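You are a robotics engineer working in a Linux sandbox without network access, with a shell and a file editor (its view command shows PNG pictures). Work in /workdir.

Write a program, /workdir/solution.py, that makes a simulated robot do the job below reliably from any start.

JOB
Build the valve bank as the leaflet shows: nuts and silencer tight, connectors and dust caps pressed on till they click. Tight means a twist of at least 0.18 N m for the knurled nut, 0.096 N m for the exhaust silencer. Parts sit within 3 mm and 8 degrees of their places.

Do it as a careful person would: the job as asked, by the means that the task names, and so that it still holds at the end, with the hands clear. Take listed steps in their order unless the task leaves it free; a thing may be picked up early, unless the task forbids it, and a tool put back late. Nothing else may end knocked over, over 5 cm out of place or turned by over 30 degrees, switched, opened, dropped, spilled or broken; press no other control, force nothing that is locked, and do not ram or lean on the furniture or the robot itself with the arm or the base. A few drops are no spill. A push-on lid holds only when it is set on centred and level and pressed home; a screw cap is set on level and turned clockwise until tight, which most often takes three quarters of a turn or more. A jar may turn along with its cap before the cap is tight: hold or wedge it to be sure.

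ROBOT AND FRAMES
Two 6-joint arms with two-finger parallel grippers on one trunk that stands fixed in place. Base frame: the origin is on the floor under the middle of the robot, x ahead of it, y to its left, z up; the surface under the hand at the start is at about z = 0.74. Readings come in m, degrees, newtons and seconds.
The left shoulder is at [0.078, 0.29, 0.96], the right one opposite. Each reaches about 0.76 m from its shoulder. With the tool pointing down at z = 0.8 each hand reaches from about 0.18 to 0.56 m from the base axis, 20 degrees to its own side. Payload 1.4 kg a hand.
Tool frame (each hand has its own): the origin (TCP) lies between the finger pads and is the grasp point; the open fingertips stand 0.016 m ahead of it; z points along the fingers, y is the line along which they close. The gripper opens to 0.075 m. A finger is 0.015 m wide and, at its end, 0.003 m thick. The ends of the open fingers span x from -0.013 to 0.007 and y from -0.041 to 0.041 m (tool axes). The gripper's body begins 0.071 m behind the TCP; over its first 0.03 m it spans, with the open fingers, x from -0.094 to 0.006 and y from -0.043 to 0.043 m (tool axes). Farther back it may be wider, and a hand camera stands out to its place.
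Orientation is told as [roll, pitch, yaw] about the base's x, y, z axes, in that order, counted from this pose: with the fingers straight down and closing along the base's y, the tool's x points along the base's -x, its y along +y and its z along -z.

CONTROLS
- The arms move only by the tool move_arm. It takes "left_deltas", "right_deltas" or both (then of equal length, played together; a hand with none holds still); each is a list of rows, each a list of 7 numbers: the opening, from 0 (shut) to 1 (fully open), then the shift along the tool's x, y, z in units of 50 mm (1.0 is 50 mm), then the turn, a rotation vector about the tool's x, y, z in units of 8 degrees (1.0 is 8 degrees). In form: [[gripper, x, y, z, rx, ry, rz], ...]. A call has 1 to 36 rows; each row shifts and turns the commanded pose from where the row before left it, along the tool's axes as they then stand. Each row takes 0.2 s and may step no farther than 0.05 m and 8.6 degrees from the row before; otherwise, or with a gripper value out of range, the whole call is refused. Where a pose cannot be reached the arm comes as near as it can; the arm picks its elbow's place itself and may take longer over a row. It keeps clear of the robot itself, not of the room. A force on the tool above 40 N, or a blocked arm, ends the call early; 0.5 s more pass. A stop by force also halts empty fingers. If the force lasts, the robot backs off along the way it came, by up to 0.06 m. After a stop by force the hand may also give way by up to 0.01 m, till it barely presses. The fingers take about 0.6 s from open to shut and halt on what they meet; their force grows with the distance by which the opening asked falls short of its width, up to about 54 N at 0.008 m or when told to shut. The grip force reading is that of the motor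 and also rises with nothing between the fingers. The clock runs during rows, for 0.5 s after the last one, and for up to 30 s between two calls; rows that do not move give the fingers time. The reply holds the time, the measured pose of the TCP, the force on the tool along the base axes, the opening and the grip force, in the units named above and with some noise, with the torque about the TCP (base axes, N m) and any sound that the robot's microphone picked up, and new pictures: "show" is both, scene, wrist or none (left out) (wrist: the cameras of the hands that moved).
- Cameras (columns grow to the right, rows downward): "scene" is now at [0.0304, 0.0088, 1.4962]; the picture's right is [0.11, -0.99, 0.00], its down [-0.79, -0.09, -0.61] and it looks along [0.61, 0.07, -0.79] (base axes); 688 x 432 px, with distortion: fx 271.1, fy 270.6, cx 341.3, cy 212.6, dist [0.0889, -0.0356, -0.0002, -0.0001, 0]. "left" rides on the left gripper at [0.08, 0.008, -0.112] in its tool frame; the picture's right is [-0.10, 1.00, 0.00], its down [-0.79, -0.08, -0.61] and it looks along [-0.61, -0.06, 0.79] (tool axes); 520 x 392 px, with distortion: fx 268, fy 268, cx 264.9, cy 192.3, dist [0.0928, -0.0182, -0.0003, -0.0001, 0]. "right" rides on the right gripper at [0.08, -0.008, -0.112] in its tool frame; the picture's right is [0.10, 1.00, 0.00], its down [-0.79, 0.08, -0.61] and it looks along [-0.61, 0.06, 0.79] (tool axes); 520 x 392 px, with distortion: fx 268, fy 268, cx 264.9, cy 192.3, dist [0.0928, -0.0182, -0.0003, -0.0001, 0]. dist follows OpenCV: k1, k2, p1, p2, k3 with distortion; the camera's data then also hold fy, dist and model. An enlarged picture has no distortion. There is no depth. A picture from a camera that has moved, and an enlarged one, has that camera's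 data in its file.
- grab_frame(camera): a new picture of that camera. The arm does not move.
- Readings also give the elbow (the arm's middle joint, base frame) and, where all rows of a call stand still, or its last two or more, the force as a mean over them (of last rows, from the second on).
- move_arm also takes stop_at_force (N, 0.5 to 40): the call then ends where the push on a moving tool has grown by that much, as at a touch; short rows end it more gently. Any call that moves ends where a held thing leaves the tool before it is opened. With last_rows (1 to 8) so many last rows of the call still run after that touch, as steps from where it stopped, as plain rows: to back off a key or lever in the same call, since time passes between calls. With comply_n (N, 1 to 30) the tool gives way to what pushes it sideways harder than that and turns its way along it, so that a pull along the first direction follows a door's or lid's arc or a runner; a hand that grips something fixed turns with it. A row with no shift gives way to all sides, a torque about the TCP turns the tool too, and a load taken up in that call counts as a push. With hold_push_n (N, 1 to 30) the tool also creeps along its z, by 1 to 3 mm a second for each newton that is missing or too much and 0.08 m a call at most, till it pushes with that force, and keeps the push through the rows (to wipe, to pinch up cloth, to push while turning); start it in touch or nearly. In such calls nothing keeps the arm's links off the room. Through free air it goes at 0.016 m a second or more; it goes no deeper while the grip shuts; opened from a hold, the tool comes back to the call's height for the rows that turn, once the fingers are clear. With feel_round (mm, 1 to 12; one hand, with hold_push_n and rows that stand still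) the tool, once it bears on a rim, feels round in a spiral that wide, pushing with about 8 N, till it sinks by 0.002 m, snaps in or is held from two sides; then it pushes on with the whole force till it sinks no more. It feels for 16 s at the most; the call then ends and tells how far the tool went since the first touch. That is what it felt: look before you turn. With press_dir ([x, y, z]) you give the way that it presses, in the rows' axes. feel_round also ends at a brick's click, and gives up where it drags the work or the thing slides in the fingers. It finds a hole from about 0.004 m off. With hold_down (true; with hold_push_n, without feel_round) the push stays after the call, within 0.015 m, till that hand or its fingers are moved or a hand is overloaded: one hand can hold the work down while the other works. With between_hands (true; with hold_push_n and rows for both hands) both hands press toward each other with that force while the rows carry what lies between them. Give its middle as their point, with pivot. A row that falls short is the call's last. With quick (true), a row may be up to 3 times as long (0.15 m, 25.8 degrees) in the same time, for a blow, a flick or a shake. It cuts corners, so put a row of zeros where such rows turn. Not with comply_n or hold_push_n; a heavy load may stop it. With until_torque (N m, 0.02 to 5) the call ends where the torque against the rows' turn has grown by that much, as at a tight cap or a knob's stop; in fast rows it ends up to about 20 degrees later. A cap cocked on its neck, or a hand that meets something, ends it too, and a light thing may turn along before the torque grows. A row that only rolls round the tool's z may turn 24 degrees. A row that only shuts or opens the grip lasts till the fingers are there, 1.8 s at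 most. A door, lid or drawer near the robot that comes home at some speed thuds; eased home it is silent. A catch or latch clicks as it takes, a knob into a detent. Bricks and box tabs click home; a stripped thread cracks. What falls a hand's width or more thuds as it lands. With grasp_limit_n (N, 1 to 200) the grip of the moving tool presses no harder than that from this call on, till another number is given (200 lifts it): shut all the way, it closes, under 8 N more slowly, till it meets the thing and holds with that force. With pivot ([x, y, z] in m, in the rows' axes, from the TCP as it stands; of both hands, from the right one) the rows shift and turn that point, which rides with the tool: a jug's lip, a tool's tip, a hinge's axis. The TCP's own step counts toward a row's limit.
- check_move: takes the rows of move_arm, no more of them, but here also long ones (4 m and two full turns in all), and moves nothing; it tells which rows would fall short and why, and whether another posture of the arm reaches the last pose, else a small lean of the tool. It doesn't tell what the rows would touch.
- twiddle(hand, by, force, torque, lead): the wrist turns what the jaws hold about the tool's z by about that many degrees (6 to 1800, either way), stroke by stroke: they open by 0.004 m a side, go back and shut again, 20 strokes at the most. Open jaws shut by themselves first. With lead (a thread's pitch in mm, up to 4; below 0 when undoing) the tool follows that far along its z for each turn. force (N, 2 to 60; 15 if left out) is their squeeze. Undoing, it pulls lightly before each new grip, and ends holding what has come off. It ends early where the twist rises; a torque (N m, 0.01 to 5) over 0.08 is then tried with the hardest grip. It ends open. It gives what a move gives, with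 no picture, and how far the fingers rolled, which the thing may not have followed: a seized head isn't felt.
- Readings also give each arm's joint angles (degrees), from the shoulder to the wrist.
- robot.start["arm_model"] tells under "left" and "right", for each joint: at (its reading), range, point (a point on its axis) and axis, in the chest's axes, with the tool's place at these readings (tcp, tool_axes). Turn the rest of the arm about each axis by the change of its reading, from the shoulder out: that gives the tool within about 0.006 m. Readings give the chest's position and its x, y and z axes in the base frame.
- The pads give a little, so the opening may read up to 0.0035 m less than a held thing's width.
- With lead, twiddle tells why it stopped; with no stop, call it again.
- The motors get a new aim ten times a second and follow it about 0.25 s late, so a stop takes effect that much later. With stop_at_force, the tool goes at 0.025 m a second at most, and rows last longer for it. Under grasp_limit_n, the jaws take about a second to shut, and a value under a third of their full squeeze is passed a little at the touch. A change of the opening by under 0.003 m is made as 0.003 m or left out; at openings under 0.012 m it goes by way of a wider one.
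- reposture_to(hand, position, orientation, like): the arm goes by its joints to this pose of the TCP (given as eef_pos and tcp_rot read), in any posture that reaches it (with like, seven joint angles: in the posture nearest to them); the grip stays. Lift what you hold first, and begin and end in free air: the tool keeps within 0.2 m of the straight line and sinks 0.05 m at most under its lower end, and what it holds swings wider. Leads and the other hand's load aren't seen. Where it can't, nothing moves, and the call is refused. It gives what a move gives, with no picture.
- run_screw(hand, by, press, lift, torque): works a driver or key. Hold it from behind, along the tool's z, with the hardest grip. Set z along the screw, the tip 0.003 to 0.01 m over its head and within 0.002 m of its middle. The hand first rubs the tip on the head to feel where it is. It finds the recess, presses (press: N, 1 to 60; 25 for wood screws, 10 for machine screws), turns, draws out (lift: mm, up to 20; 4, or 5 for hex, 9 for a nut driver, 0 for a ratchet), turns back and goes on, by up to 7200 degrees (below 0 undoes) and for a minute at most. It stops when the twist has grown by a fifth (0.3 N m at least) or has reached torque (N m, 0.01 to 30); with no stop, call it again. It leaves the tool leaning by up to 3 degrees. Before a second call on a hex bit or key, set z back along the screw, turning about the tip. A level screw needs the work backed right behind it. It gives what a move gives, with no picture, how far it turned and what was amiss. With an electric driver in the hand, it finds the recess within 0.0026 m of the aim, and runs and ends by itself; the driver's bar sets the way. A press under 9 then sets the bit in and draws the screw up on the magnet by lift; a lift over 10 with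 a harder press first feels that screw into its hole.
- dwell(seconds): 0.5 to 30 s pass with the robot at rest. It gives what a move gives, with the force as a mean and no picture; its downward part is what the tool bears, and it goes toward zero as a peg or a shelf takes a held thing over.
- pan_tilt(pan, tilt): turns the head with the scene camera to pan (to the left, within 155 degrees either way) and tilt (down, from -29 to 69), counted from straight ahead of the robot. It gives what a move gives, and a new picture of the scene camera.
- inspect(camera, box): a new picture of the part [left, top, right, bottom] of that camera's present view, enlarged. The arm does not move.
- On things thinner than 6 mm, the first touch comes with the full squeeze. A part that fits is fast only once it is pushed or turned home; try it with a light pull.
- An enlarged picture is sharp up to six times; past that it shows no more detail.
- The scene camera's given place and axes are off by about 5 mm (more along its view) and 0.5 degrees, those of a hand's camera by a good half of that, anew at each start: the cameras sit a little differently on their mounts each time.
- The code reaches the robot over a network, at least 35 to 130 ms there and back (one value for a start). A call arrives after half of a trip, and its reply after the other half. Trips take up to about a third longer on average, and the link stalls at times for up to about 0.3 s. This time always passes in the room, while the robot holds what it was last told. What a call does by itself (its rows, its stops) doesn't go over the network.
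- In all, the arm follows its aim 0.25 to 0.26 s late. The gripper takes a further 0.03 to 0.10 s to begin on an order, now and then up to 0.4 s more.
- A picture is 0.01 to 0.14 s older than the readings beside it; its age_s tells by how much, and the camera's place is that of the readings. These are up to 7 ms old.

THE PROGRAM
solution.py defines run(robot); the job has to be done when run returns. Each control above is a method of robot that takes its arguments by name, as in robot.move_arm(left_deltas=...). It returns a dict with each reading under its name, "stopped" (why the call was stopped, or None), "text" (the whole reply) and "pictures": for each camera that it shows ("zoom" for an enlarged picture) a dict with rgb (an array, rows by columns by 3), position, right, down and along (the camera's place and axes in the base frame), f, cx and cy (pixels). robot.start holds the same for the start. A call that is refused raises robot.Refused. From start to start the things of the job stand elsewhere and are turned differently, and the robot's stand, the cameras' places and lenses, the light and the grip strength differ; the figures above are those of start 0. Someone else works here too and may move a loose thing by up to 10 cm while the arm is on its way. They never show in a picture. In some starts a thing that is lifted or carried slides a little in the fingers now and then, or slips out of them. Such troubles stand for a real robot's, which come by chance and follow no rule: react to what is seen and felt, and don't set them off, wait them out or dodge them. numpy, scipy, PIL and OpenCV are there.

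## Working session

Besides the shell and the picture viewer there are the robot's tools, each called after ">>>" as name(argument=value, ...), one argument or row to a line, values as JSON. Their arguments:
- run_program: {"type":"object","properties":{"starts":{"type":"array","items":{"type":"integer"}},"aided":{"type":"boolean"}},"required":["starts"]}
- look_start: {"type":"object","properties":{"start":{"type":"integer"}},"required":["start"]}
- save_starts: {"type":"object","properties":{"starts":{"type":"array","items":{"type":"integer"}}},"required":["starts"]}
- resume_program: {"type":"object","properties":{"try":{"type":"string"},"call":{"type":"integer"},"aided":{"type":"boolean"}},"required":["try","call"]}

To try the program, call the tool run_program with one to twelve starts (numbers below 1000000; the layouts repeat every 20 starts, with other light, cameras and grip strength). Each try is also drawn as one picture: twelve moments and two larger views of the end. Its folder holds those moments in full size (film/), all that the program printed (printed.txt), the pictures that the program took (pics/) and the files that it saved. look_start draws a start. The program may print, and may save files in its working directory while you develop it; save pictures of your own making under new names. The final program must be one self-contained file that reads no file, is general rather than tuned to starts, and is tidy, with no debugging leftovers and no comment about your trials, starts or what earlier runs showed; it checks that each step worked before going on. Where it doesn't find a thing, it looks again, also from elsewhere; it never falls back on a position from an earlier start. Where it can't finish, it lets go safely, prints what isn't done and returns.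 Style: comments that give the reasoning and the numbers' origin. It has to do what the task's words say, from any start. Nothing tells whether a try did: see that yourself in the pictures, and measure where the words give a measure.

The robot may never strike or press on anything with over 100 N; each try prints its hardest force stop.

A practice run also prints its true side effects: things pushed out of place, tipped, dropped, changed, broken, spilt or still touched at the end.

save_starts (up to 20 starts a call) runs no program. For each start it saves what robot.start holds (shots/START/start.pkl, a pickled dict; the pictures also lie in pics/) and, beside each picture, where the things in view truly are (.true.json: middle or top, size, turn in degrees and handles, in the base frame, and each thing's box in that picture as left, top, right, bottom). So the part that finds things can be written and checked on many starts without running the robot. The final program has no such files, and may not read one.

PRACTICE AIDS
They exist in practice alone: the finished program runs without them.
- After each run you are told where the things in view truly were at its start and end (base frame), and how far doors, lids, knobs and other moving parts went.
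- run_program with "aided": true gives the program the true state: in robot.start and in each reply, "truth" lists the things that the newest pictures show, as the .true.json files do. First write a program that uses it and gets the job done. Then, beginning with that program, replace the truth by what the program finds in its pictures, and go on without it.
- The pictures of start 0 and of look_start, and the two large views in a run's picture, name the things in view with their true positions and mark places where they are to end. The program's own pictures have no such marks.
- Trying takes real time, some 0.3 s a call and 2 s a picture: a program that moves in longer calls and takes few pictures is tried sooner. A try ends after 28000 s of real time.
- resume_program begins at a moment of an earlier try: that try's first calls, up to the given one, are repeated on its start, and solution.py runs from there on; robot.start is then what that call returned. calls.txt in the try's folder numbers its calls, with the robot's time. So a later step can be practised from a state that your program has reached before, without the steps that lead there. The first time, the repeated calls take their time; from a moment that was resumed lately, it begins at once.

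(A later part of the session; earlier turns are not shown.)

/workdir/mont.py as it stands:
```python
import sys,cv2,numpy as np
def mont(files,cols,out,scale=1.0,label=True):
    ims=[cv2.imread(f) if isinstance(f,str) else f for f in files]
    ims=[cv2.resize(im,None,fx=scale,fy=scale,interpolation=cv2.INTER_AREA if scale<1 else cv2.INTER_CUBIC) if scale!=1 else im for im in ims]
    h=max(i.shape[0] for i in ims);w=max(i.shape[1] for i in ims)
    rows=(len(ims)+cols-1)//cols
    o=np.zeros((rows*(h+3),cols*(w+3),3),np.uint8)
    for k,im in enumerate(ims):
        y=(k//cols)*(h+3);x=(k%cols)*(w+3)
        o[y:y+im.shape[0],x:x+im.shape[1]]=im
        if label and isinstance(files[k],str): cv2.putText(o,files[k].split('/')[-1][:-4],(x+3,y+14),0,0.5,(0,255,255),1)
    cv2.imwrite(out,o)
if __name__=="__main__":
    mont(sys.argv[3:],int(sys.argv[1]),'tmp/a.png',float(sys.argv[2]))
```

```bash
cd /workdir; grep -n "MISHAP\|====" runs/026_start122/log.txt | head -20; sed -n 1,150p runs/026_start122/log.txt | cut -c1-170
```

```text
1:==== silencer [0] 0.0
253:MISHAP [479] silencer the silencer doesn't get tight
439:MISHAP [943] silencer the silencer doesn't get tight
625:MISHAP [1401] silencer the silencer doesn't get tight
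811:MISHAP [1861] silencer the silencer doesn't get tight
997:MISHAP [2322] silencer the silencer doesn't get tight
1183:MISHAP [2782] silencer the silencer doesn't get tight
1369:MISHAP [3235] silencer the silencer doesn't get tight
1555:MISHAP [3680] silencer the silencer doesn't get tight
1557:==== left dust cap [3685] 3915.7
1587:==== middle dust cap [3731] 3978.8
1618:==== right dust cap [3769] 4024.6
1644:==== left spacer [3804] 4065.8
1681:==== middle spacer [3854] 4122.3
1713:==== right spacer [3893] 4166.7
1745:==== left coil [3932] 4212.0
1778:==== middle coil [3972] 4255.8
1811:==== right coil [4011] 4298.2
1842:==== left seal ring [4050] 4340.9
1868:==== middle seal ring [4082] 4375.9
==== silencer [0] 0.0
survey p8 [498.66  -6.98 778.  ] 20 seal ring [505. 367.] -0; seal ring [495. 295.] -0; seal ring [485. 224.] -0; blue coil [571. 286.] -8; green coil [562. 215.] -8; dus
choose 16.2 right [ 664. -279.] tilt 45 yaw -15
calibrate right [-1.27 -1.12  1.57 -0.03 -0.17 -0.12]
  bank p11 True 0.82 1521 [ 4.81 -0.64 -2.02 -0.34  1.94  1.86]
  bank p12 True 0.79 1056 [-0.21 -1.91 -0.52 -0.26  0.14  0.12]
  bank p13 True 0.81 1609 [ 0.92 -0.44  0.93  0.13 -0.06  0.  ]
  board p14 0.59 1705 [ 0.12  0.46  1.37  0.14 -0.1  -0.  ]
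  board p15 0.61 1427 [ 1.19  0.43  0.6   0.23 -0.17  0.01]
  renew [-1.5   0.47 -5.57 -0.34  0.61  0.35] [-1.    0.57 -4.37 -0.31  0.49  0.22]
  part p16 0.86 492 [ 5.79 -5.23 -0.12 -0.09  0.01 -2.03]
  part p17 0.88 476 [-0.14  0.44  0.02 -0.02  0.02  0.01]
  settle [ 0.87 -0.05  0.8 ]
  load p18 0.91 329 [-0.41 -0.02  0.1   0.18  0.07  0.16] w 17.3
  bank p19 True 0.84 638 [ 0.02  0.78  0.92  0.04 -0.17  0.07]
  bank p20 True 0.85 877 [ 1.    0.54 -0.53  0.06  0.08  0.12]
  load p21 0.85 330 [ 0.07  0.02 -0.01  0.02 -0.06  0.13] w 17.3
    z17.6 push 0.0 [ 1.25  1.35 19.17] [0. 0.] [0.5 0.5 0.8]
    z10.4 push 0.0 [-1.69 -0.37 11.11] [-0.81 -0.88] [-0.8 -0.1  1.1]
    z10.4 push 0.0 [-2.68 -0.57  8.48] [ 0.29 -0.63] [-0.6 -0.4  0.9]
    z10.4 push 0.0 [-2.47 -0.38  8.04] [ 2.03 -0.26] [-3.  -0.7  0.9]
    z10.4 push 0.0 [-0.59  0.53  8.36] [ 3.64 -0.02] [-1.4 -0.6  0.6]
    z8.9 push 0.0 [-0.2   0.61  6.53] [ 4.02 -0.36] [-1.8 -0.9  1.6]
    z7.4 push 0.0 [0.43 0.64 5.69] [ 4.15 -0.76] [ 1.   1.2 -0.8]
  stroke 15 120 60
  renew [ 0.98 -0.25 -0.53  0.12  0.04  0.19] [ 0.78 -0.35 -0.63  0.08  0.12  0.22]
  bank p22 True 0.83 769 [ 1.49 -0.86 -0.17 -0.16 -0.18 -0.24]
  fitted p23 silencer 0.96 441 [0.29 0.2  3.76] slide -0.7 lean 0.2 yaw 0.2
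  settle [-1.06  0.56 -1.19]
     60 [0.7  1.8  0.89] raw 0.07 twist 0.00 [2.2 0.6 2.5] w 17.3 False
  settle [ 0.69  0.79 -0.23]
     60 [1.73 0.57 2.83] raw 0.08 twist 0.00 [2.3 0.1 2. ] w 17.3 False
  settle [-0.4   0.16 -0.29]
     60 [0.65 1.58 3.29] raw 0.12 twist 0.04 [4.1 0.8 4.3] w 17.3 False
  settle [ 0.35 -0.28 -1.34]
     60 [1.65 0.62 2.49] raw 0.04 twist -0.04 [2.9 0.4 2.1] w 17.3 False
  renew [-1.32 -0.71 -1.   -0.08  0.1   0.3 ] [-0.82 -0.31 -0.7  -0.03  0.01  0.28]
  bank p24 True 0.88 758 [-0.85  0.42  0.26 -0.4  -0.1   0.14]
  fitted p25 silencer 0.94 442 [-0.14 -0.1   3.02] slide 0.2 lean 0.5 yaw 60.7
  settle [-0.06 -0.63 -1.11]
     60 [0.7  1.08 1.3 ] raw 0.10 twist 0.02 [2.1 0.8 1.7] w 17.3 False
  settle [ 0.75  0.37 -0.03]
     60 [1.76 0.64 0.53] raw 0.04 twist -0.04 [3.1 0.7 1.8] w 17.3 False
  settle [-0.91 -0.33 -0.82]
     60 [0.14 0.98 1.33] raw 0.10 twist 0.02 [2.4 0.4 3.6] w 17.3 False
  settle [-0.52 -0.38 -0.44]
     60 [0.72 0.69 2.58] raw 0.08 twist 0.00 [2.7 0.8 2. ] w 17.3 False
  renew [ 0.19 -0.31 -0.91 -0.1   0.14  0.41] [ 0.19 -0.31 -0.91 -0.15  0.22  0.43]
  bank p26 True 0.87 764 [ 0.16  0.09  0.16 -0.28 -0.09  0.06]
  fitted p27 silencer 0.95 430 [-0.14 -0.1   2.36] slide 0.3 lean 0.4 yaw 60.8
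  settle [ 0.01 -0.46 -1.12]
     60 [0.92 0.58 1.93] raw 0.03 twist -0.05 [2.5 0.4 2.7] w 17.3 False
  renew [-0.06 -0.1  -1.44 -0.17  0.3   0.4 ] [-0.06 -0.1  -1.44 -0.17  0.3   0.4 ]
  bank p28 True 0.88 771 [ 0.16 -0.01  0.27 -0.14 -0.11 -0.06]
  fitted p29 silencer 0.93 442 [-0.14 -0.09  2.22] slide 0.3 lean 0.5 yaw 59.6
  settle [-0.35 -0.11 -1.79]
     60 [0.74 0.73 0.56] raw 0.09 twist 0.01 [2.4 1.3 1.1] w 17.3 False
  renew [ 0.2  -1.19 -1.86 -0.22  0.5   0.34] [-0.1  -0.79 -1.86 -0.22  0.5   0.24]
  bank p30 True 0.87 782 [-0.3   0.21 -0.02 -0.13 -0.03  0.01]
  fitted p31 silencer 0.95 443 [-0.14 -0.1   1.99] slide 0.2 lean 0.6 yaw 60.0
  settle [ 0.34 -0.58 -0.8 ]
     105 [0.45 0.12 1.29] raw 0.01 twist -0.07 [3.1 0.5 0.8] w 17.3 False
     90 [0.24 0.64 0.86] raw 0.13 twist 0.05 [-4.1 -1.5  2.6] w 17.3 False
     75 [0.44 0.63 1.05] raw 0.04 twist -0.04 [1.4 0.5 1.9] w 17.3 False
     60 [0.58 0.42 0.86] raw 0.06 twist -0.02 [2.3 0.6 2.3] w 17.3 False
  renew [-1.32 -0.22 -1.79 -0.24  0.59  0.29] [-1.22 -1.22 -1.69 -0.24  0.59  0.29]
  bank p32 True 0.81 770 [-0.27  0.55 -0.15 -0.08 -0.07  0.05]
  fitted p33 silencer 0.98 442 [0.33 0.23 2.46] slide -0.8 lean 0.4 yaw 60.1
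  settle [ 0.9  -0.06  0.23]
     60 [1.06 0.55 1.38] raw 0.06 twist -0.02 [ 1.5 -0.6  1.8] w 17.3 False
  renew [-1.13 -0.78 -1.3  -0.26  0.48  0.41] [-1.23 -0.78 -1.5  -0.26  0.48  0.41]
  bank p34 True 0.85 766 [-0.55 -0.39 -0.14 -0.15 -0.03  0.04]
  fitted p35 silencer 0.96 442 [-0.28 -0.19  1.64] slide 0.2 lean 0.5 yaw 59.8
  settle [ 1.27  0.33 -0.56]
     105 [1.63 0.6  1.41] raw 0.06 twist -0.02 [2.9 2.  2.8] w 17.3 False
     90 [1.67 0.79 1.11] raw 0.04 twist -0.04 [3.3 1.3 2.9] w 17.3 False
     75 [1.49 0.77 0.81] raw 0.10 twist 0.02 [ 2.9 -0.3  2.8] w 17.3 False
     60 [1.67 0.29 0.37] raw 0.05 twist -0.03 [-1.8 -0.8  3.1] w 17.3 False
  renew [-1.8  -1.04 -1.81 -0.23  0.49  0.39] [-1.8  -1.04 -1.81 -0.23  0.49  0.39]
  bank p36 True 0.87 769 [-0.06 -0.22 -0.06 -0.11 -0.07 -0.04]
  fitted p37 silencer 0.95 440 [-0.12 -0.09  1.47] slide 0.2 lean 0.6 yaw 60.2
  settle [ 0.46 -0.87 -0.4 ]
     105 [0.15 0.64 0.8 ] raw 0.03 twist -0.05 [2.2 1.  2.9] w 17.3 False
     90 [0.26 0.8  0.71] raw 0.08 twist -0.00 [1.  1.3 2.7] w 17.3 False
     75 [0.59 0.56 0.57] raw 0.06 twist -0.02 [3.5 0.3 2.3] w 17.3 False
     60 [0.72 0.56 0.24] raw 0.08 twist -0.00 [ 1.9 -0.7  1.6] w 17.3 False
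  renew [-0.78 -0.63 -1.18 -0.17  0.41  0.27] [-0.68 -0.53 -1.28 -0.17  0.41  0.27]
  bank p38 True 0.85 760 [-0.02 -0.1   0.16 -0.07 -0.02 -0.  ]
  fitted p39 silencer 0.95 431 [-0.18 -0.12  1.44] slide 0.3 lean 0.5 yaw 60.9
  settle [-0.78 -0.56 -1.36]
     106 [-0.76  0.24  1.21] raw 0.03 twist -0.05 [ 1.9 -1.5  0.6] w 17.3 False
     91 [-0.59  0.95  1.54] raw 0.06 twist -0.02 [3.1 1.9 2.3] w 17.3 False
     76 [-0.18  1.45  1.23] raw 0.05 twist -0.03 [ 3.1 -0.4  2.1] w 17.3 False
     61 [0.18 1.49 1.12] raw 0.05 twist -0.03 [ 2.1 -0.2  0.9] w 17.3 False
     60 [0.26 1.24 1.01] raw 0.04 twist -0.04 [1.7 0.1 0.7] w 17.3 False
  renew [-0.29  0.01 -0.13 -0.16  0.2   0.13] [-0.49  0.11 -1.13 -0.11  0.11  0.1 ]
  bank p40 True 0.87 756 [ 0.33 -0.3   0.27 -0.02 -0.08 -0.09]
  fitted p41 silencer 0.95 440 [-0.15 -0.1   1.27] slide 0.3 lean 0.5 yaw 60.0
  settle [-0.86  0.21 -1.49]
     105 [0.05 0.69 0.72] raw 0.04 twist -0.04 [4.1 1.2 1.5] w 17.3 False
     90 [0.28 0.63 0.66] raw 0.02 twist -0.05 [7.2 2.  1.3] w 17.3 False
     75 [0.19 1.26 0.34] raw 0.04 twist -0.04 [1.4 0.7 1.8] w 17.3 False
     60 [ 0.53  1.15 -0.  ] raw 0.05 twist -0.03 [2.  0.5 3.1] w 17.3 False
  renew [-0.48 -0.21 -0.63 -0.07  0.26  0.23] [-0.48 -0.21 -0.63 -0.07  0.26  0.23]
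  bank p42 True 0.88 747 [ 0.28 -0.22  0.21 -0.02 -0.04 -0.04]
  fitted p43 silencer 0.95 441 [-0.17 -0.12  1.07] slide 0.2 lean 0.6 yaw 60.1
  settle [-0.89  0.   -0.89]
     105 [-0.42  0.29  0.94] raw 0.07 twist -0.01 [ 1.9 -0.5  1.6] w 17.3 False
     90 [-0.17  0.96  0.72] raw 0.06 twist -0.02 [-0.6 -0.4  1.5] w 17.3 False
     75 [-0.04  1.54  0.55] raw 0.06 twist -0.02 [2.6 0.7 1.8] w 17.3 False
     60 [0.4  1.38 0.42] raw 0.00 twist -0.08 [3.3 1.5 1.2] w 17.3 False
  renew [-0.66 -0.09 -1.64 -0.06  0.26  0.35] [-0.76 -0.49 -1.64 -0.11  0.35  0.37]
  bank p44 True 0.81 761 [ 0.05  0.21 -0.27 -0.05 -0.04 -0.03]
  fitted p45 silencer 0.96 441 [0.27 0.18 1.5 ] slide -1.0 lean 0.5 yaw 60.2
  settle [-0.84 -0.77 -0.89]
     105 [-0.74  0.57  0.97] raw 0.09 twist 0.01 [ 0.8 -0.3 -1.1] w 17.3 False
     90 [-0.95  0.51  0.69] raw 0.08 twist -0.00 [2.7 0.5 2.8] w 17.3 False
     75 [-0.97  0.78  0.71] raw 0.09 twist 0.01 [2.6 0.4 2.3] w 17.3 False
     60 [-0.49  1.12  0.79] raw 0.03 twist -0.05 [2.9 0.6 2.1] w 17.3 False
  renew [-0.24 -0.08 -1.19 -0.14  0.22  0.64] [-0.24 -0.08 -1.19 -0.14  0.22  0.64]
  bank p46 True 0.82 762 [ 0.31  0.48 -0.36 -0.03 -0.11 -0.05]
  fitted p47 silencer 0.96 432 [0.35 0.24 1.26] slide -0.9 lean 0.5 yaw 60.2
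  settle [-0.59 -0.75 -0.99]
     105 [-0.17  0.41  0.43] raw 0.02 twist -0.06 [4.1 1.8 1.3] w 17.3 False
     90 [-0.38  0.78  0.02] raw 0.04 twist -0.04 [2.5 0.4 1.9] w 17.3 False
     75 [-0.52  0.19 -0.49] raw 0.06 twist -0.02 [-6.1 -2.1  2.1] w 17.3 False
     60 [-0.12  0.96 -0.23] raw 0.11 twist 0.03 [1.5 0.6 1.9] w 17.3 False
  renew [-0.2  -0.09 -1.71 -0.14  0.23  0.42] [-0.3  -0.09 -1.71 -0.14  0.23  0.42]
  bank p48 True 0.88 760 [ 0.16 -0.42  0.01 -0.09 -0.05  0.02]
  fitted p49 silencer 0.97 441 [-0.15 -0.1   0.53] slide 0.2 lean 0.6 yaw 59.7
  settle [-0.14  0.5  -0.83]
     105 [ 0.53  0.95 -0.86] raw 0.02 twist -0.06 [2.7 1.7 2.2] w 17.3 False
     90 [ 0.62  1.2  -1.19] raw 0.05 twist -0.03 [3.1 1.  2.2] w 17.3 False
     75 [ 1.16  0.99 -0.68] raw 0.08 twist 0.00 [5.9 2.  2. ] w 17.3 False
     60 [ 1.28  1.44 -1.3 ] raw 0.09 twist 0.01 [3.4 0.7 1.4] w 17.3 False
  renew [-0.83 -0.54 -1.44 -0.18  0.32  0.19] [-0.83 -0.54 -1.34 -0.18  0.32  0.19]
  bank p50 True 0.82 758 [-0.05  0.5  -0.2  -0.02 -0.04 -0.07]
  fitted p51 silencer 0.97 441 [0.4  0.27 0.92] slide -0.9 lean 0.4 yaw 60.1
  settle [ 0.28 -0.25 -0.52]
     105 [0.82 0.64 1.35] raw 0.06 twist -0.02 [2.2 1.5 2.4] w 17.3 False
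     90 [0.54 0.54 1.36] raw 0.11 twist 0.03 [3.7 1.1 2.2] w 17.3 False
     75 [0.68 0.1  1.26] raw 0.08 twist -0.00 [2.5 0.1 1.1] w 17.3 False
     60 [ 0.89 -0.09  1.03] raw 0.06 twist -0.02 [2.5 0.4 3. ] w 17.3 False
  renew [-0.85 -0.51 -2.33 -0.23  0.41  0.13] [-0.55 -0.51 -2.03 -0.18  0.33  0.11]
  bank p52 True 0.89 766 [-0.11 -0.16 -0.   -0.07 -0.    0.  ]
  fitted p53 silencer 0.96 443 [-0.12 -0.08  0.25] slide 0.3 lean 0.5 yaw 60.2
  settle [ 0.26  0.43 -1.02]
     105 [0.79 1.01 0.3 ] raw 0.04 twist -0.04 [2.8 1.2 2.6] w 17.3 False
     90 [0.89 1.55 0.19] raw 0.06 twist -0.02 [3.2 0.6 2.4] w 17.3 False
     75 [ 1.26  1.14 -0.15] raw 0.03 twist -0.05 [2.8 1.4 3.7] w 17.3 False
```

```bash
cd /workdir; sed -n 150,330p runs/026_start122/log.txt | grep -v "renew\|bank p" | cut -c1-130
```

```text
     75 [ 1.26  1.14 -0.15] raw 0.03 twist -0.05 [2.8 1.4 3.7] w 17.3 False
     60 [1.57 0.73 0.16] raw 0.05 twist -0.03 [7.1 3.7 0.5] w 17.3 False
  fitted p55 silencer 0.96 441 [-0.03 -0.02  0.31] slide 0.0 lean 0.6 yaw 60.5
  settle [-0.24 -0.35 -1.44]
     106 [-0.03 -0.03 -1.09] raw 0.10 twist 0.02 [-5.  -2.5  1.9] w 17.3 False
     91 [ 0.16  0.39 -1.12] raw 0.03 twist -0.05 [2.  1.1 2.6] w 17.3 False
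     76 [ 0.2   1.03 -1.52] raw 0.03 twist -0.05 [1.7 0.2 1.5] w 17.3 False
     61 [ 0.54  0.93 -1.67] raw 0.05 twist -0.03 [3.3 0.6 2.1] w 17.3 False
  fitted p57 silencer 0.95 443 [-0.16 -0.11  0.07] slide 0.3 lean 0.4 yaw 60.7
  settle [-0.59 -0.3  -0.5 ]
     106 [-0.36 -0.11 -1.45] raw 0.08 twist -0.00 [-4.6 -1.9  1. ] w 17.3 False
     91 [-0.3   1.14 -1.12] raw 0.04 twist -0.04 [-2.  -1.1  3.4] w 17.3 False
     76 [ 0.29  1.13 -1.17] raw 0.13 twist 0.05 [1.5 0.3 2.2] w 17.3 False
     61 [ 0.79  1.19 -1.13] raw 0.19 twist 0.11 [2.4 0.4 2.5] w 17.3 False
  fitted p59 silencer 0.92 418 [-0.19 -0.13 -0.2 ] slide 0.3 lean 0.5 yaw 63.2
  settle [-0.9  -0.77 -1.43]
     108 [-0.48 -0.35 -0.28] raw 0.29 twist 0.21 [1.7 0.2 2.1] w 18.4 False
  fitted p61 silencer 0.95 442 [-0.11 -0.01 -0.27] slide 0.9 lean 0.6 yaw 120.0
  settle [ 0.55 -0.27  0.94]
  fitted p63 silencer 0.96 441 [0.27 0.02 0.52] slide -1.2 lean 0.6 yaw 60.2
  settle [ 0.94 -0.1   0.03]
  fitted p65 silencer 0.97 441 [0.24 0.02 0.47] slide -1.2 lean 0.6 yaw 60.2
  settle [0.67 0.39 0.61]
  fitted p67 silencer 0.96 441 [0.24 0.02 0.42] slide -1.2 lean 0.5 yaw 60.3
  settle [-0.13  0.13 -0.04]
  fitted p69 silencer 0.96 443 [0.2  0.02 0.44] slide -1.2 lean 0.5 yaw 60.3
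  settle [-0.44  0.02  0.02]
  fitted p71 silencer 0.96 441 [0.23 0.02 0.55] slide -1.2 lean 0.5 yaw 60.3
  settle [ 0.01 -0.06  0.53]
  fitted p73 silencer 0.95 442 [0.21 0.02 0.4 ] slide -1.2 lean 0.5 yaw 60.2
  settle [-0.19  0.31  0.97]
  fitted p75 silencer 0.97 441 [0.21 0.02 0.52] slide -1.2 lean 0.5 yaw 60.2
  settle [-0.42 -0.25  0.17]
  fitted p77 silencer 0.95 442 [0.2  0.02 0.42] slide -1.2 lean 0.5 yaw 60.2
  settle [ 0.15  0.19 -0.09]
  fitted p79 silencer 0.96 441 [0.19 0.02 0.42] slide -1.2 lean 0.5 yaw 60.2
  settle [-0.16  0.01  0.74]
  fitted p81 silencer 0.96 441 [0.24 0.02 0.3 ] slide -1.2 lean 0.5 yaw 60.2
  settle [-0.04  0.09 -0.34]
  fitted p83 silencer 0.96 441 [0.23 0.02 0.44] slide -1.2 lean 0.5 yaw 60.3
  settle [ 0.31 -0.11  0.19]
  fitted p85 silencer 0.96 441 [0.22 0.02 0.4 ] slide -1.2 lean 0.6 yaw 60.2
  settle [-0.52  0.29  0.91]
  fitted p87 silencer 0.96 441 [0.21 0.02 0.42] slide -1.3 lean 0.5 yaw 60.3
  settle [-0.19 -0.26 -0.25]
  fitted p89 silencer 0.97 443 [0.38 0.03 0.23] slide -0.9 lean 0.5 yaw 60.2
  settle [0.56 0.3  0.41]
  fitted p91 silencer 0.97 441 [0.19 0.02 0.22] slide -1.1 lean 0.5 yaw 60.2
  settle [0.71 0.18 0.97]
  fitted p93 silencer 0.96 441 [0.2  0.02 0.43] slide -1.2 lean 0.6 yaw 60.2
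  settle [0.14 0.31 0.6 ]
  fitted p95 silencer 0.97 442 [0.17 0.01 0.4 ] slide -1.2 lean 0.5 yaw 60.2
  settle [ 0.05  0.35 -0.5 ]
  fitted p97 silencer 0.96 440 [0.24 0.02 0.37] slide -1.2 lean 0.5 yaw 60.2
  settle [0.64 0.59 0.41]
  fitted p99 silencer 0.96 440 [0.25 0.02 0.43] slide -1.3 lean 0.5 yaw 60.3
  settle [-0.48 -0.37  0.51]
MISHAP [479] silencer the silencer doesn't get tight
  fitted p101 silencer 0.98 448 [ 0.   -0.03  0.09] slide -0.4 lean 0.5 yaw 0.4
  settle [ 0.19 -0.27  0.16]
  stroke 15 120 60
  fitted p103 silencer 0.95 442 [0.23 0.02 0.4 ] slide -1.3 lean 0.5 yaw 0.3
  settle [-0.96 -0.9  -1.18]
  fitted p105 silencer 0.97 442 [0.27 0.02 0.49] slide -1.2 lean 0.5 yaw 60.2
  settle [-0.76 -0.24 -0.24]
  fitted p107 silencer 0.95 442 [0.34 0.03 0.59] slide -1.2 lean 0.5 yaw 60.1
  settle [-0.09  0.18 -0.96]
  fitted p109 silencer 0.97 442 [0.2  0.02 0.47] slide -1.2 lean 0.5 yaw 60.3
  settle [-0.15  0.15 -0.04]
  fitted p111 silencer 0.97 443 [0.23 0.02 0.55] slide -1.3 lean 0.5 yaw 60.3
  settle [ 0.23 -0.23 -0.41]
  fitted p113 silencer 0.97 441 [0.21 0.02 0.42] slide -1.2 lean 0.5 yaw 60.2
  settle [-0.79  0.21  0.84]
  fitted p115 silencer 0.96 441 [0.19 0.01 0.43] slide -1.3 lean 0.6 yaw 60.3
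  settle [ 0.56  0.25 -0.  ]
  fitted p117 silencer 0.97 426 [0.24 0.02 0.39] slide -1.5 lean 0.5 yaw 60.3
  settle [0.22 0.44 0.38]
  fitted p119 silencer 0.96 441 [0.25 0.02 0.4 ] slide -1.2 lean 0.5 yaw 60.2
  settle [0.59 0.42 0.89]
  fitted p121 silencer 0.96 441 [0.21 0.02 0.36] slide -1.3 lean 0.5 yaw 60.2
  settle [0.17 0.14 0.04]
  fitted p123 silencer 0.96 441 [0.21 0.02 0.41] slide -1.3 lean 0.5 yaw 60.2
  settle [-0.09  0.38 -0.74]
  fitted p125 silencer 0.96 442 [0.28 0.02 0.4 ] slide -1.2 lean 0.5 yaw 60.3
  settle [-0.14 -0.52  0.27]
  fitted p127 silencer 0.96 441 [0.23 0.02 0.62] slide -1.2 lean 0.5 yaw 60.2
  settle [-0.95  0.06  0.9 ]
  fitted p129 silencer 0.96 441 [0.23 0.02 0.45] slide -1.2 lean 0.5 yaw 60.2
  settle [-0.26 -0.35  0.91]
  fitted p131 silencer 0.96 441 [0.23 0.02 0.38] slide -1.2 lean 0.5 yaw 60.3
  settle [-0.5   0.06 -1.07]
  fitted p133 silencer 0.96 442 [0.21 0.02 0.37] slide -1.2 lean 0.6 yaw 60.2
  settle [-0.86 -0.34 -0.39]
  fitted p135 silencer 0.95 442 [0.2  0.01 0.41] slide -1.3 lean 0.5 yaw 60.2
  settle [ 0.56 -0.    0.39]
  fitted p137 silencer 0.97 441 [0.25 0.02 0.39] slide -1.2 lean 0.5 yaw 60.3
  settle [-0.04 -0.53  0.9 ]
```

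```bash
cd /workdir; cat src/55_plan.py; grep -h "stroke" runs/026_*/log.txt runs/025_*/log.txt runs/024_*/log.txt runs/023_*/log.txt | sort | uniq -c
```

```text
# ---------------------------------------------------------------- choosing how to hold a part
# With the fingers straight down the arms don't reach the bank, so they lean outward. A part keeps
# its lean in the fingers from the board to its seat, so one tilt has to suit both places.

TILTS = range(15, 55, 5)
CLEAR_Z = BLOCK_Z + TUBE_TOP        # the highest things on the bank


def grasp(kind, tilt):
    """The tool's pose in the frame of a part that it grips across y."""
    rot = hand_rot(0, tilt)
    return pose(kind.hold - rot @ FINGERTIP, rot)


def variants(kind, at):
    """The poses that this one can't be told from."""
    return [spun(at, yaw) for yaw in range(0, 360, kind.period or 10)]


def awkwardness(hand, tool, rise, opening, obstacles):
    """0 for a tool pose that is reached with ease, as is the pose rise above it; infinite if out of the question.

    What lies lower than the fingertips is what the part itself stands on.
    """
    near = obstacles[(np.linalg.norm(obstacles - tool[:3, 3], axis=1) < 190) & (obstacles[:, 2] > carry(tool, FINGERTIP)[2] + 2)]
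    points = np.vstack([carry(inverse(raised(tool, height)), near) for height in (0, rise / 4, rise / 2)])
    room = gripper_solids(round(opening), True).distance(points)
    slack = min(hand.slack(tool), hand.slack(raised(tool, rise))) if room > 0.5 else 0
    return max(0.0, 28 - slack) ** 2 / 30 + 3 * max(0.0, 4 - room) ** 2 if slack > 4 else math.inf


def best_variant(hand, kind, at, hold, rise, opening, obstacles, liked_yaw):
    """The variant of a part's pose that is easiest to reach with the tool at hold in its frame, as (cost, pose)."""
    best = (math.inf, at)
    for option in sorted(variants(kind, at), key=lambda option: abs(wrapped(yaw_of(option) - liked_yaw))):
        cost = 0.05 * abs(wrapped(yaw_of(option) - liked_yaw))
        if cost < min(best[0], 7):
            cost += awkwardness(hand, option @ hold, rise, opening, obstacles)
            best = min(best, (cost, option), key=lambda entry: entry[0])
    return best


def heading(hand, at):
    """The yaw in which the arm reaches out to a pose."""
    return bearing(at[:3, 3] - hand.chain.points[0])


def easy_to_turn(hand, tool, opening, obstacles):
    """With the elbow bent by less than 40 degrees, the hand wanders by millimetres as it turns."""
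    return awkwardness(hand, tool, 10, opening, obstacles) < 5 and hand.chain.solve(hand.reading_for(tool), hand.chain.home)[0][2] > math.radians(40)


def best_stroke(hand, kind, seat, opening, obstacles):
    """The longest easy clockwise stroke about a seat, as (tilt, first yaw, last yaw)."""
    best = (-math.inf, None)
    for tilt in TILTS:
        first = None
        for yaw in range(120, -130, -10):
            tool = pose(seat[:3, 3], yawed(yaw)) @ grasp(kind, tilt)
            if not easy_to_turn(hand, tool, opening, obstacles):
                first = None
                continue
            first = yaw if first is None else first
            merit = min(first - yaw, 140) - 1.5 * tilt - 0.1 * abs(min(first, yaw + 140) + yaw)
            best = max(best, (merit, (tilt, min(first, yaw + 140), yaw)), key=lambda entry: entry[0])
    if best[1] is None:
        raise Mishap("there is no room to turn it")
    return best[1]


def lowest(hand, tool):
    """The height of the lowest point of the hand and its load, at this pose of the tool."""
    points = np.vstack([HAND_CORNERS, carry(hand.load.at, hand.load.kind.rough.points)]) if hand.load else HAND_CORNERS
    return carry(tool, points)[:, 2].min()


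def eased(hand, tool, slack):
    """The nearest pose that is reached with this slack: moved in or out, and at need turned toward an easy one."""
    inward = unit((hand.chain.points[0] - tool[:3, 3]) * (1, 1, 0))
    easing = gap(tool, pose(tool[:3, 3], hand_rot(heading(hand, tool), 20)))
    best = (-math.inf, tool)
    for way, share in sorted(itertools.product(range(-48, 100, 8), (0, 0.15, 0.3)), key=lambda pair: abs(pair[0]) + 400 * pair[1]):
        option = nudged(tool, np.r_[way * inward, share * easing[3:]])
        best = max(best, (hand.slack(option), option), key=lambda entry: entry[0])
        if best[0] > slack:
            break
    return best[1]


def aloft(hand, tool):
    """The pose over this one at which the hand and its load pass over everything; a loaded arm hangs up to 10 mm low."""
    return eased(hand, raised(tool, max(0.0, CLEAR_Z + 22 - lowest(hand, tool))), 12)


def flight(hand, target):
    """The poses up, across and down to a target; by way of an easy one where the wrist can't turn straight there."""
    a, b = aloft(hand, hand.tool), aloft(hand, target)
    if min(hand.slack(nudged(a, share * gap(a, b))) for share in (0.25, 0.5, 0.75)) > 3:
        return [a, b, target]
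    middle = nudged(a, gap(a, b) / 2)
    return [a, aloft(hand, pose(middle[:3, 3], hand_rot(heading(hand, middle), 20))), b, target]


# ---------------------------------------------------------------- standing a toppled part up
# The hand tilts by 40 to 45 degrees either way before its body or camera meets the bench, so one
# regrasp turns a part by a quarter. It is set down before the bank, where the arms reach best.

def best_set_down(hand, load, obstacles):
    """The tool's pose that sets a load on the bench as near to standing as can be, as (cost, pose)."""
    side = np.sign(hand.chain.points[0, 1])
    tilts = np.arange(-56, 57, 2)
    downward = np.c_[np.sin(np.radians(tilts)), 0 * tilts, np.cos(np.radians(tilts))]       # in the tool's frame
    points = carry(load.at, load.kind.rough.points)
    part_depth, hand_depth = (points @ downward.T).max(axis=0), (HAND_CORNERS @ downward.T).max(axis=0)
    options = []
    for rank, (x, y) in enumerate(((340, 60), (335, -10), (320, 130))):
        spot = np.array([x, y * side, TABLE_Z])
        crowding = rank + 0.5 * max(0.0, 70 - np.linalg.norm((obstacles - spot)[:, :2], axis=1).min())
        ahead = heading(hand, pose(spot))
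        for down in load.kind.rests:
            # A lean of 20 degrees or a drop of 4.5 mm is as bad as a quarter turn left to do.
            lean = np.degrees(np.arccos(np.clip(downward @ load.at[:3, :3] @ down, -1, 1)))
            costs = crowding + 20 * (1 + down[2]) + lean ** 2 / 20 + np.maximum(hand_depth - part_depth, 0) ** 2
            k = costs.argmin()
            for yaw in range(-90, 91, 30) if costs[k] < 100 else ():
                rot = hand_rot(ahead + yaw, tilts[k])
                tool = pose(spot + max(part_depth[k], hand_depth[k]) * UP - (rot @ points.mean(axis=0)) * (1, 1, 0), rot)
                # The next grip comes from its top if it lies on its side, else from its front.
                axes = rot @ load.at[:3, :3]
                way_in = bearing(-axes[:, 2] if abs(down[2]) < 0.5 else axes[:, 0] if load.kind.period == 360 else rot[:, 2])
                options.append((costs[k] + 0.05 * abs(wrapped(way_in - ahead)), tool))
    best = (math.inf, None)
    for cost, tool in sorted(options, key=lambda option: option[0]):
        if cost < best[0]:
            best = min(best, (cost + awkwardness(hand, tool, 30, load.width + 11, obstacles), tool), key=lambda entry: entry[0])
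    return best


def best_regrasp(hand, part, obstacles, tried):
    """The grip on a strayed part that lets it be set down nearest to standing, as (cost, the turn of the
    part's pose to grip it by, the tool's pose in it, width). tried are the tool's axes in grips that have failed.
    """
    kind, best = part.kind, (math.inf, None, None, None)
    ground = carry(part.at, kind.rough.points)[:, 2].min()
    on_end = abs(part.at[2, 2]) > 0.8
    for at in variants(kind, part.at)[::1 if kind.period else 3] if on_end else [part.at]:
        for point, axis, width in kind.grips:
            for side, tilt in itertools.product((90, -90), (46, 30, 15, 0, -20, -30, -40)) if abs(at[2, axis]) < 0.45 else ():
                rot = hand_rot(bearing(at[:3, axis]) + side, tilt)
                tool = pose(carry(at, point) - rot @ PAD, rot)
                # The body and the camera may hang over a board where the part itself lies beside it.
                dip = 1 + (np.maximum(ground, (0, 0, MAT_Z, MAT_Z)) - carry(tool, HAND_CORNERS)[:, 2]).max()
                if dip > 2.5:
                    continue
                tool = raised(tool, max(dip, 0))
                cost = awkwardness(hand, tool, 30, width + 10, obstacles) + 15 * sum(np.trace(rot.T @ old) > 2.9 for old in tried)
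                if cost < best[0]:
                    load = Part(kind, inverse(tool) @ at)
                    load.width = width
                    cost += best_set_down(hand, load, obstacles)[0] + 0.03 * width + 0.02 * abs(tilt - 20)
                    best = min(best, (cost, at, inverse(at) @ tool, width), key=lambda entry: entry[0])
    return best
      3   stroke 15 -20 -80
      8   stroke 15 120 60
      1   stroke 15 50 -70
     11   stroke 15 70 -70
      1   stroke 15 90 -50
      3   stroke 20 80 -40
      2   stroke 25 100 -30
      5   stroke 25 100 -40
      4   stroke 30 100 -40
      3   stroke 35 100 -30
     11   stroke 40 100 -20
      1   stroke 40 90 -10
```

```bash
cd /workdir; for s in 120 121 122 124; do echo "== $s"; grep -n "True$\|MISHAP\|LEANING\|REFUSED\|wiggle\|None\|False [0-9]" runs/026_start$s/log.txt | grep -v "silencer doesn't" | cut -c1-120 | head -70; done
```

```text
== 120
172:     -53 [0.71 0.52 0.6 ] raw 0.18 twist 0.13 [-0.7 -0.8  1. ] w 17.1 True
173:     -55 [0.8  0.32 0.47] raw 0.21 twist 0.16 [-1.4 -0.7  1.1] w 17.1 True
174:     -58 [0.77 0.42 0.52] raw 0.17 twist 0.12 [-2.6 -2.1  1. ] w 17.1 True
175:     -60 [1.07 0.08 0.75] raw 0.27 twist 0.22 [-4.  -1.2 -0.3] w 17.1 True
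176:     -63 [0.85 0.24 0.64] raw 0.59 twist 0.54 [-3.  -1.8  1.1] w 17.1 True
322:    wiggle 4
335:    wiggle 4
403:    wiggle 4
420:  LEANING? 0.68
675:     55 [ 1.21 -0.28  0.83] raw 0.35 twist 0.27 [4.2 1.3 2. ] w 24.3 True
676:     52 [ 1.42 -0.29  0.73] raw 0.39 twist 0.31 [4.  2.6 3.3] w 24.7 True
677:     50 [ 2.05 -0.71  0.41] raw 0.39 twist 0.31 [2.2 2.1 1.8] w 24.7 True
678:     48 [ 2.   -0.72  0.25] raw 0.35 twist 0.28 [1.  0.4 1.5] w 24.7 True
679:     45 [ 2.22 -1.32  0.05] raw 0.30 twist 0.22 [1.2 0.8 1.3] w 24.7 True
680:     42 [ 1.56 -0.41  0.1 ] raw 0.34 twist 0.26 [5.2 3.6 1.7] w 24.7 True
681:     40 [ 2.09 -1.13 -0.11] raw 0.14 twist 0.06 [-0.1 -0.9  1.6] w 24.7 True
682:     35 [ 1.53 -0.98  0.04] raw 0.12 twist 0.04 [ 0.9 -0.2  0.5] w 24.3 True
683:     30 [ 0.74 -1.22  0.03] raw 0.26 twist 0.18 [-1.2 -1.2  0.3] w 23.9 True
684:     28 [ 0.69 -1.44 -0.19] raw 0.39 twist 0.31 [-0.6 -2.3  0.1] w 24.3 True
685:     25 [ 0.9  -1.87 -0.02] raw 0.44 twist 0.36 [-1.1 -2.1  0.9] w 24.3 True
795:     65 [1.16 0.47 0.85] raw 0.42 twist 0.33 [6.  0.6 2.9] w 24.3 True
796:     62 [ 1.82 -1.03  0.14] raw 0.47 twist 0.38 [2.  0.8 3. ] w 24.3 True
894:     55 [ 0.55 -0.01 -0.66] raw 0.27 twist 0.22 [1.5 0.1 2. ] w 24.3 True
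895:     52 [ 0.66 -0.08 -0.89] raw 0.34 twist 0.29 [2.7 1.5 2.3] w 23.9 True
896:     50 [ 0.82 -0.   -1.05] raw 0.39 twist 0.34 [1.1 1.3 2.6] w 24.3 True
975:    wiggle 4
978:    wiggle 6
== 121
26:    wiggle 4
29:    wiggle 6
199:     -65 [ 0.3  -0.15  0.04] raw 0.51 twist 0.47 [-1.7 -1.3  1.2] w 17.0 True
262:MISHAP [411] right dust cap the dust cap is not where it was
426:    wiggle 4
429:    wiggle 6
600:    wiggle 4
725:     65 [0.91 0.75 0.53] raw 0.26 twist 0.16 [3.2 0.3 2.6] w 24.2 True
726:     62 [1.15 0.42 0.43] raw 0.40 twist 0.30 [2.8 0.1 2.4] w 24.4 True
727:     60 [ 1.45 -0.22  0.58] raw 0.50 twist 0.40 [5.7 2.9 2.7] w 24.4 True
831:     65 [ 0.09 -0.33 -0.48] raw 0.28 twist 0.21 [5.3 2.  4.2] w 24.8 True
832:     62 [ 0.25 -0.42 -0.64] raw 0.33 twist 0.26 [4.5 2.1 3.3] w 24.8 True
833:     60 [ 0.65 -0.36 -0.89] raw 0.31 twist 0.24 [2.6 1.  2.4] w 24.8 True
834:     58 [ 1.   -0.46 -1.44] raw 0.23 twist 0.16 [1.  0.  3.1] w 24.8 True
835:     55 [ 0.21  0.18 -1.54] raw 0.19 twist 0.11 [-1.5 -1.7  2.3] w 24.6 True
836:     52 [ 0.43  0.52 -1.68] raw 0.17 twist 0.10 [-4.1 -2.9  1.2] w 24.6 True
837:     48 [ 1.36  1.11 -1.55] raw 0.22 twist 0.14 [ 2.4 -0.1  2.6] w 24.4 True
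838:     45 [ 1.73  1.19 -1.6 ] raw 0.28 twist 0.20 [2.3 0.3 2.9] w 24.2 True
839:     42 [ 3.09 -0.01 -0.87] raw 0.33 twist 0.26 [7.8 4.5 2.5] w 24.2 True
840:     40 [ 1.87  1.94 -0.97] raw 0.62 twist 0.54 [8.4 3.9 0.7] w 24.4 True
940:     35 [ 0.28 -0.98  0.25] raw 0.21 twist 0.15 [-3.5 -2.1  1.6] w 24.6 True
941:     32 [ 0.3  -1.24  0.6 ] raw 0.18 twist 0.12 [2.6 0.3 1.8] w 24.4 True
942:     30 [-0.24 -1.08  0.43] raw 0.14 twist 0.08 [2.4 0.7 2.4] w 24.4 True
943:     25 [-0.31 -0.7   0.04] raw 0.47 twist 0.41 [-3.2 -3.2  0.3] w 24.2 True
998:    wiggle 4
== 122
1609:    wiggle 4
2031:     65 [-0.02  1.06  0.68] raw 0.17 twist 0.07 [2.4 1.3 3.2] w 24.5 True
2032:     60 [0.36 1.33 0.34] raw 0.29 twist 0.18 [2.  1.6 2.8] w 24.1 True
2033:     58 [1.36 0.3  0.19] raw 0.28 twist 0.18 [-5.3 -3.2  1.6] w 24.5 True
2034:     55 [0.36 1.64 0.46] raw 0.59 twist 0.49 [ 1.7 -1.3  3.1] w 24.5 True
2139:     65 [0.11 0.72 0.42] raw 0.38 twist 0.32 [5.3 2.6 4.4] w 24.5 True
2140:     62 [ 0.92 -0.29  0.36] raw 0.50 twist 0.44 [4.6 1.8 2. ] w 24.5 True
2241:     35 [-0.1  -0.07 -0.85] raw 0.40 twist 0.35 [-0.9 -0.5  1.3] w 24.8 True
== 124
181:     -53 [0.4  0.11 0.13] raw 0.17 twist 0.12 [-1.5 -2.   1. ] w 16.9 True
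182:     -55 [ 0.53  0.37 -0.09] raw 0.24 twist 0.19 [-2.6 -2.1  2. ] w 16.9 True
183:     -58 [ 0.3   0.17 -0.16] raw 0.25 twist 0.20 [-7.5 -4.   1.4] w 16.9 True
184:     -60 [ 0.25 -0.4  -0.25] raw 0.25 twist 0.20 [-7.6 -4.3  2.1] w 16.9 True
185:     -63 [ 1.   -1.01  0.19] raw 0.43 twist 0.38 [ 0.  -1.6  1.8] w 17.2 True
662:     65 [0.78 0.89 0.71] raw 0.34 twist 0.27 [4.4 2.8 3.2] w 24.2 True
663:     62 [1.34 0.42 0.48] raw 0.40 twist 0.32 [3.  0.8 2.5] w 24.2 True
664:     60 [1.67 0.41 0.44] raw 0.42 twist 0.34 [2.1 2.3 2.9] w 24.4 True
767:     65 [0.58 0.74 0.05] raw 0.06 twist -0.01 [3.3 0.8 3.2] w 24.4 True
768:     60 [ 0.74  0.75 -0.18] raw 0.19 twist 0.12 [3.3 1.5 2.6] w 24.2 True
769:     58 [ 1.13  0.35 -0.43] raw 0.29 twist 0.22 [1.2 0.4 2.4] w 24.2 True
770:     55 [ 1.5   0.24 -0.03] raw 0.39 twist 0.32 [3.1 2.  2.6] w 24.2 True
771:     52 [ 1.8   0.01 -0.01] raw 0.44 twist 0.37 [2.7 1.2 2.2] w 24.2 True
865:     35 [ 1.35 -0.52  0.58] raw 0.27 twist 0.21 [5.2 2.  2.6] w 24.7 True
866:     32 [ 0.92 -0.89 -0.06] raw 0.27 twist 0.20 [-2.4 -1.2  0.9] w 24.7 True
867:     30 [ 0.62 -0.56 -0.38] raw 0.18 twist 0.11 [-8.4 -4.   0.5] w 24.7 True
868:     28 [ 0.7  -0.25  0.25] raw 0.13 twist 0.07 [6.5 3.1 4. ] w 24.4 True
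869:     22 [ 0.67  0.03 -0.32] raw 0.13 twist 0.07 [3.1 1.3 1.6] w 24.2 True
870:     18 [ 0.64  0.02 -0.67] raw 0.32 twist 0.26 [-7.5 -5.8  0.1] w 24.2 True
871:     15 [ 0.91 -0.09 -0.49] raw 0.43 twist 0.37 [3.3 0.2 3.9] w 24.2 True
```

```bash
cd /workdir; cat dev.py; grep -c crack runs/026_*/log.txt; grep -h "^   \[" runs/026_*/log.txt | sed 's/\[[0-9]*\]//' | cut -c1-100 | sort | uniq -c | sort -rn | head -20; for s in 120 121 122 124; do grep -h "stroke" runs/026_start$s/log.txt | uniq | tr '\n' ';'; echo; done
```

```text
import functools,itertools,math,pickle,json,glob,sys,time
import numpy as np,cv2
from scipy.spatial import ConvexHull, cKDTree
from scipy.spatial.transform import Rotation
for _f in sorted(glob.glob('/workdir/src/*.py')): exec(compile(open(_f).read(),_f,'exec'))
from mont import mont
np.set_printoptions(suppress=True,precision=2,linewidth=180)
def load(f):
    j=json.load(open(f[:-4]+'.json'));j['rgb']=cv2.imread(f)[...,::-1];return Picture(j)
def overlay(pic,items,s=2,flip=True,gam=0.7,blockers=()):
    im=cv2.resize(((pic.rgb[...,::-1]/255.)**gam*255).astype(np.uint8),None,fx=s,fy=s,interpolation=cv2.INTER_CUBIC)
    for shape,at in items:
        idx,P,T=visible_edges(pic,shape,at,blockers)
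        if not len(idx): continue
        px,n=edge_normals(pic,at,P[idx],T[idx]);o,w=pic.nearest_edges(px,n,2)
        for p,oo,ww in zip(px,o,w):
            cv2.circle(im,tuple(np.round(((p+.5)*s-.5)*8).astype(int)),7,(0,255,0) if ww>0.1 and abs(oo)<1 else (255,0,255),-1,cv2.LINE_AA,3)
    return im[::-1,::-1].copy() if flip else im
def log(*a): print(*a)
def g6(v): return np.round(np.asarray(v)*[1,1,1,57.3,57.3,57.3],2)
class Fake:
    pics=0;n=0
def rundir(run): return glob.glob('/workdir/runs/%s*'%run)[0]
def restore(run,name,robot=Fake()):
    class U(pickle.Unpickler):
        def persistent_load(s,i): return robot if i=='robot' else [k for k in KINDS+[HOLDER,UNKNOWN] if k.name==i[5:]][0] if i[:5]=='kind:' else globals()[i[4:]]
    return U(open(rundir(run)+'/ck_%s.pkl'%name,'rb')).load()[1]
def picfile(run,k): return [x for x in sorted(glob.glob(rundir(run)+'/pics/*.png'),key=lambda x:int(x.split('/')[-1].split('_')[0])) if '/000_' not in x][k-1]
def pic(run,k): return load(picfile(run,k))
runs/026_start120/log.txt:0
runs/026_start121/log.txt:0
runs/026_start122/log.txt:0
runs/026_start124/log.txt:0
     24     heard: snap
  stroke 15 -20 -80;  stroke 40 90 -10;  stroke 35 100 -30;  stroke 15 90 -50;
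  stroke 15 -20 -80;  stroke 40 100 -20;  stroke 30 100 -40;  stroke 15 70 -70;
  stroke 15 120 60;  stroke 40 100 -20;  stroke 25 100 -40;  stroke 15 70 -70;
  stroke 15 -20 -80;  stroke 40 100 -20;  stroke 30 100 -40;  stroke 15 70 -70;
```

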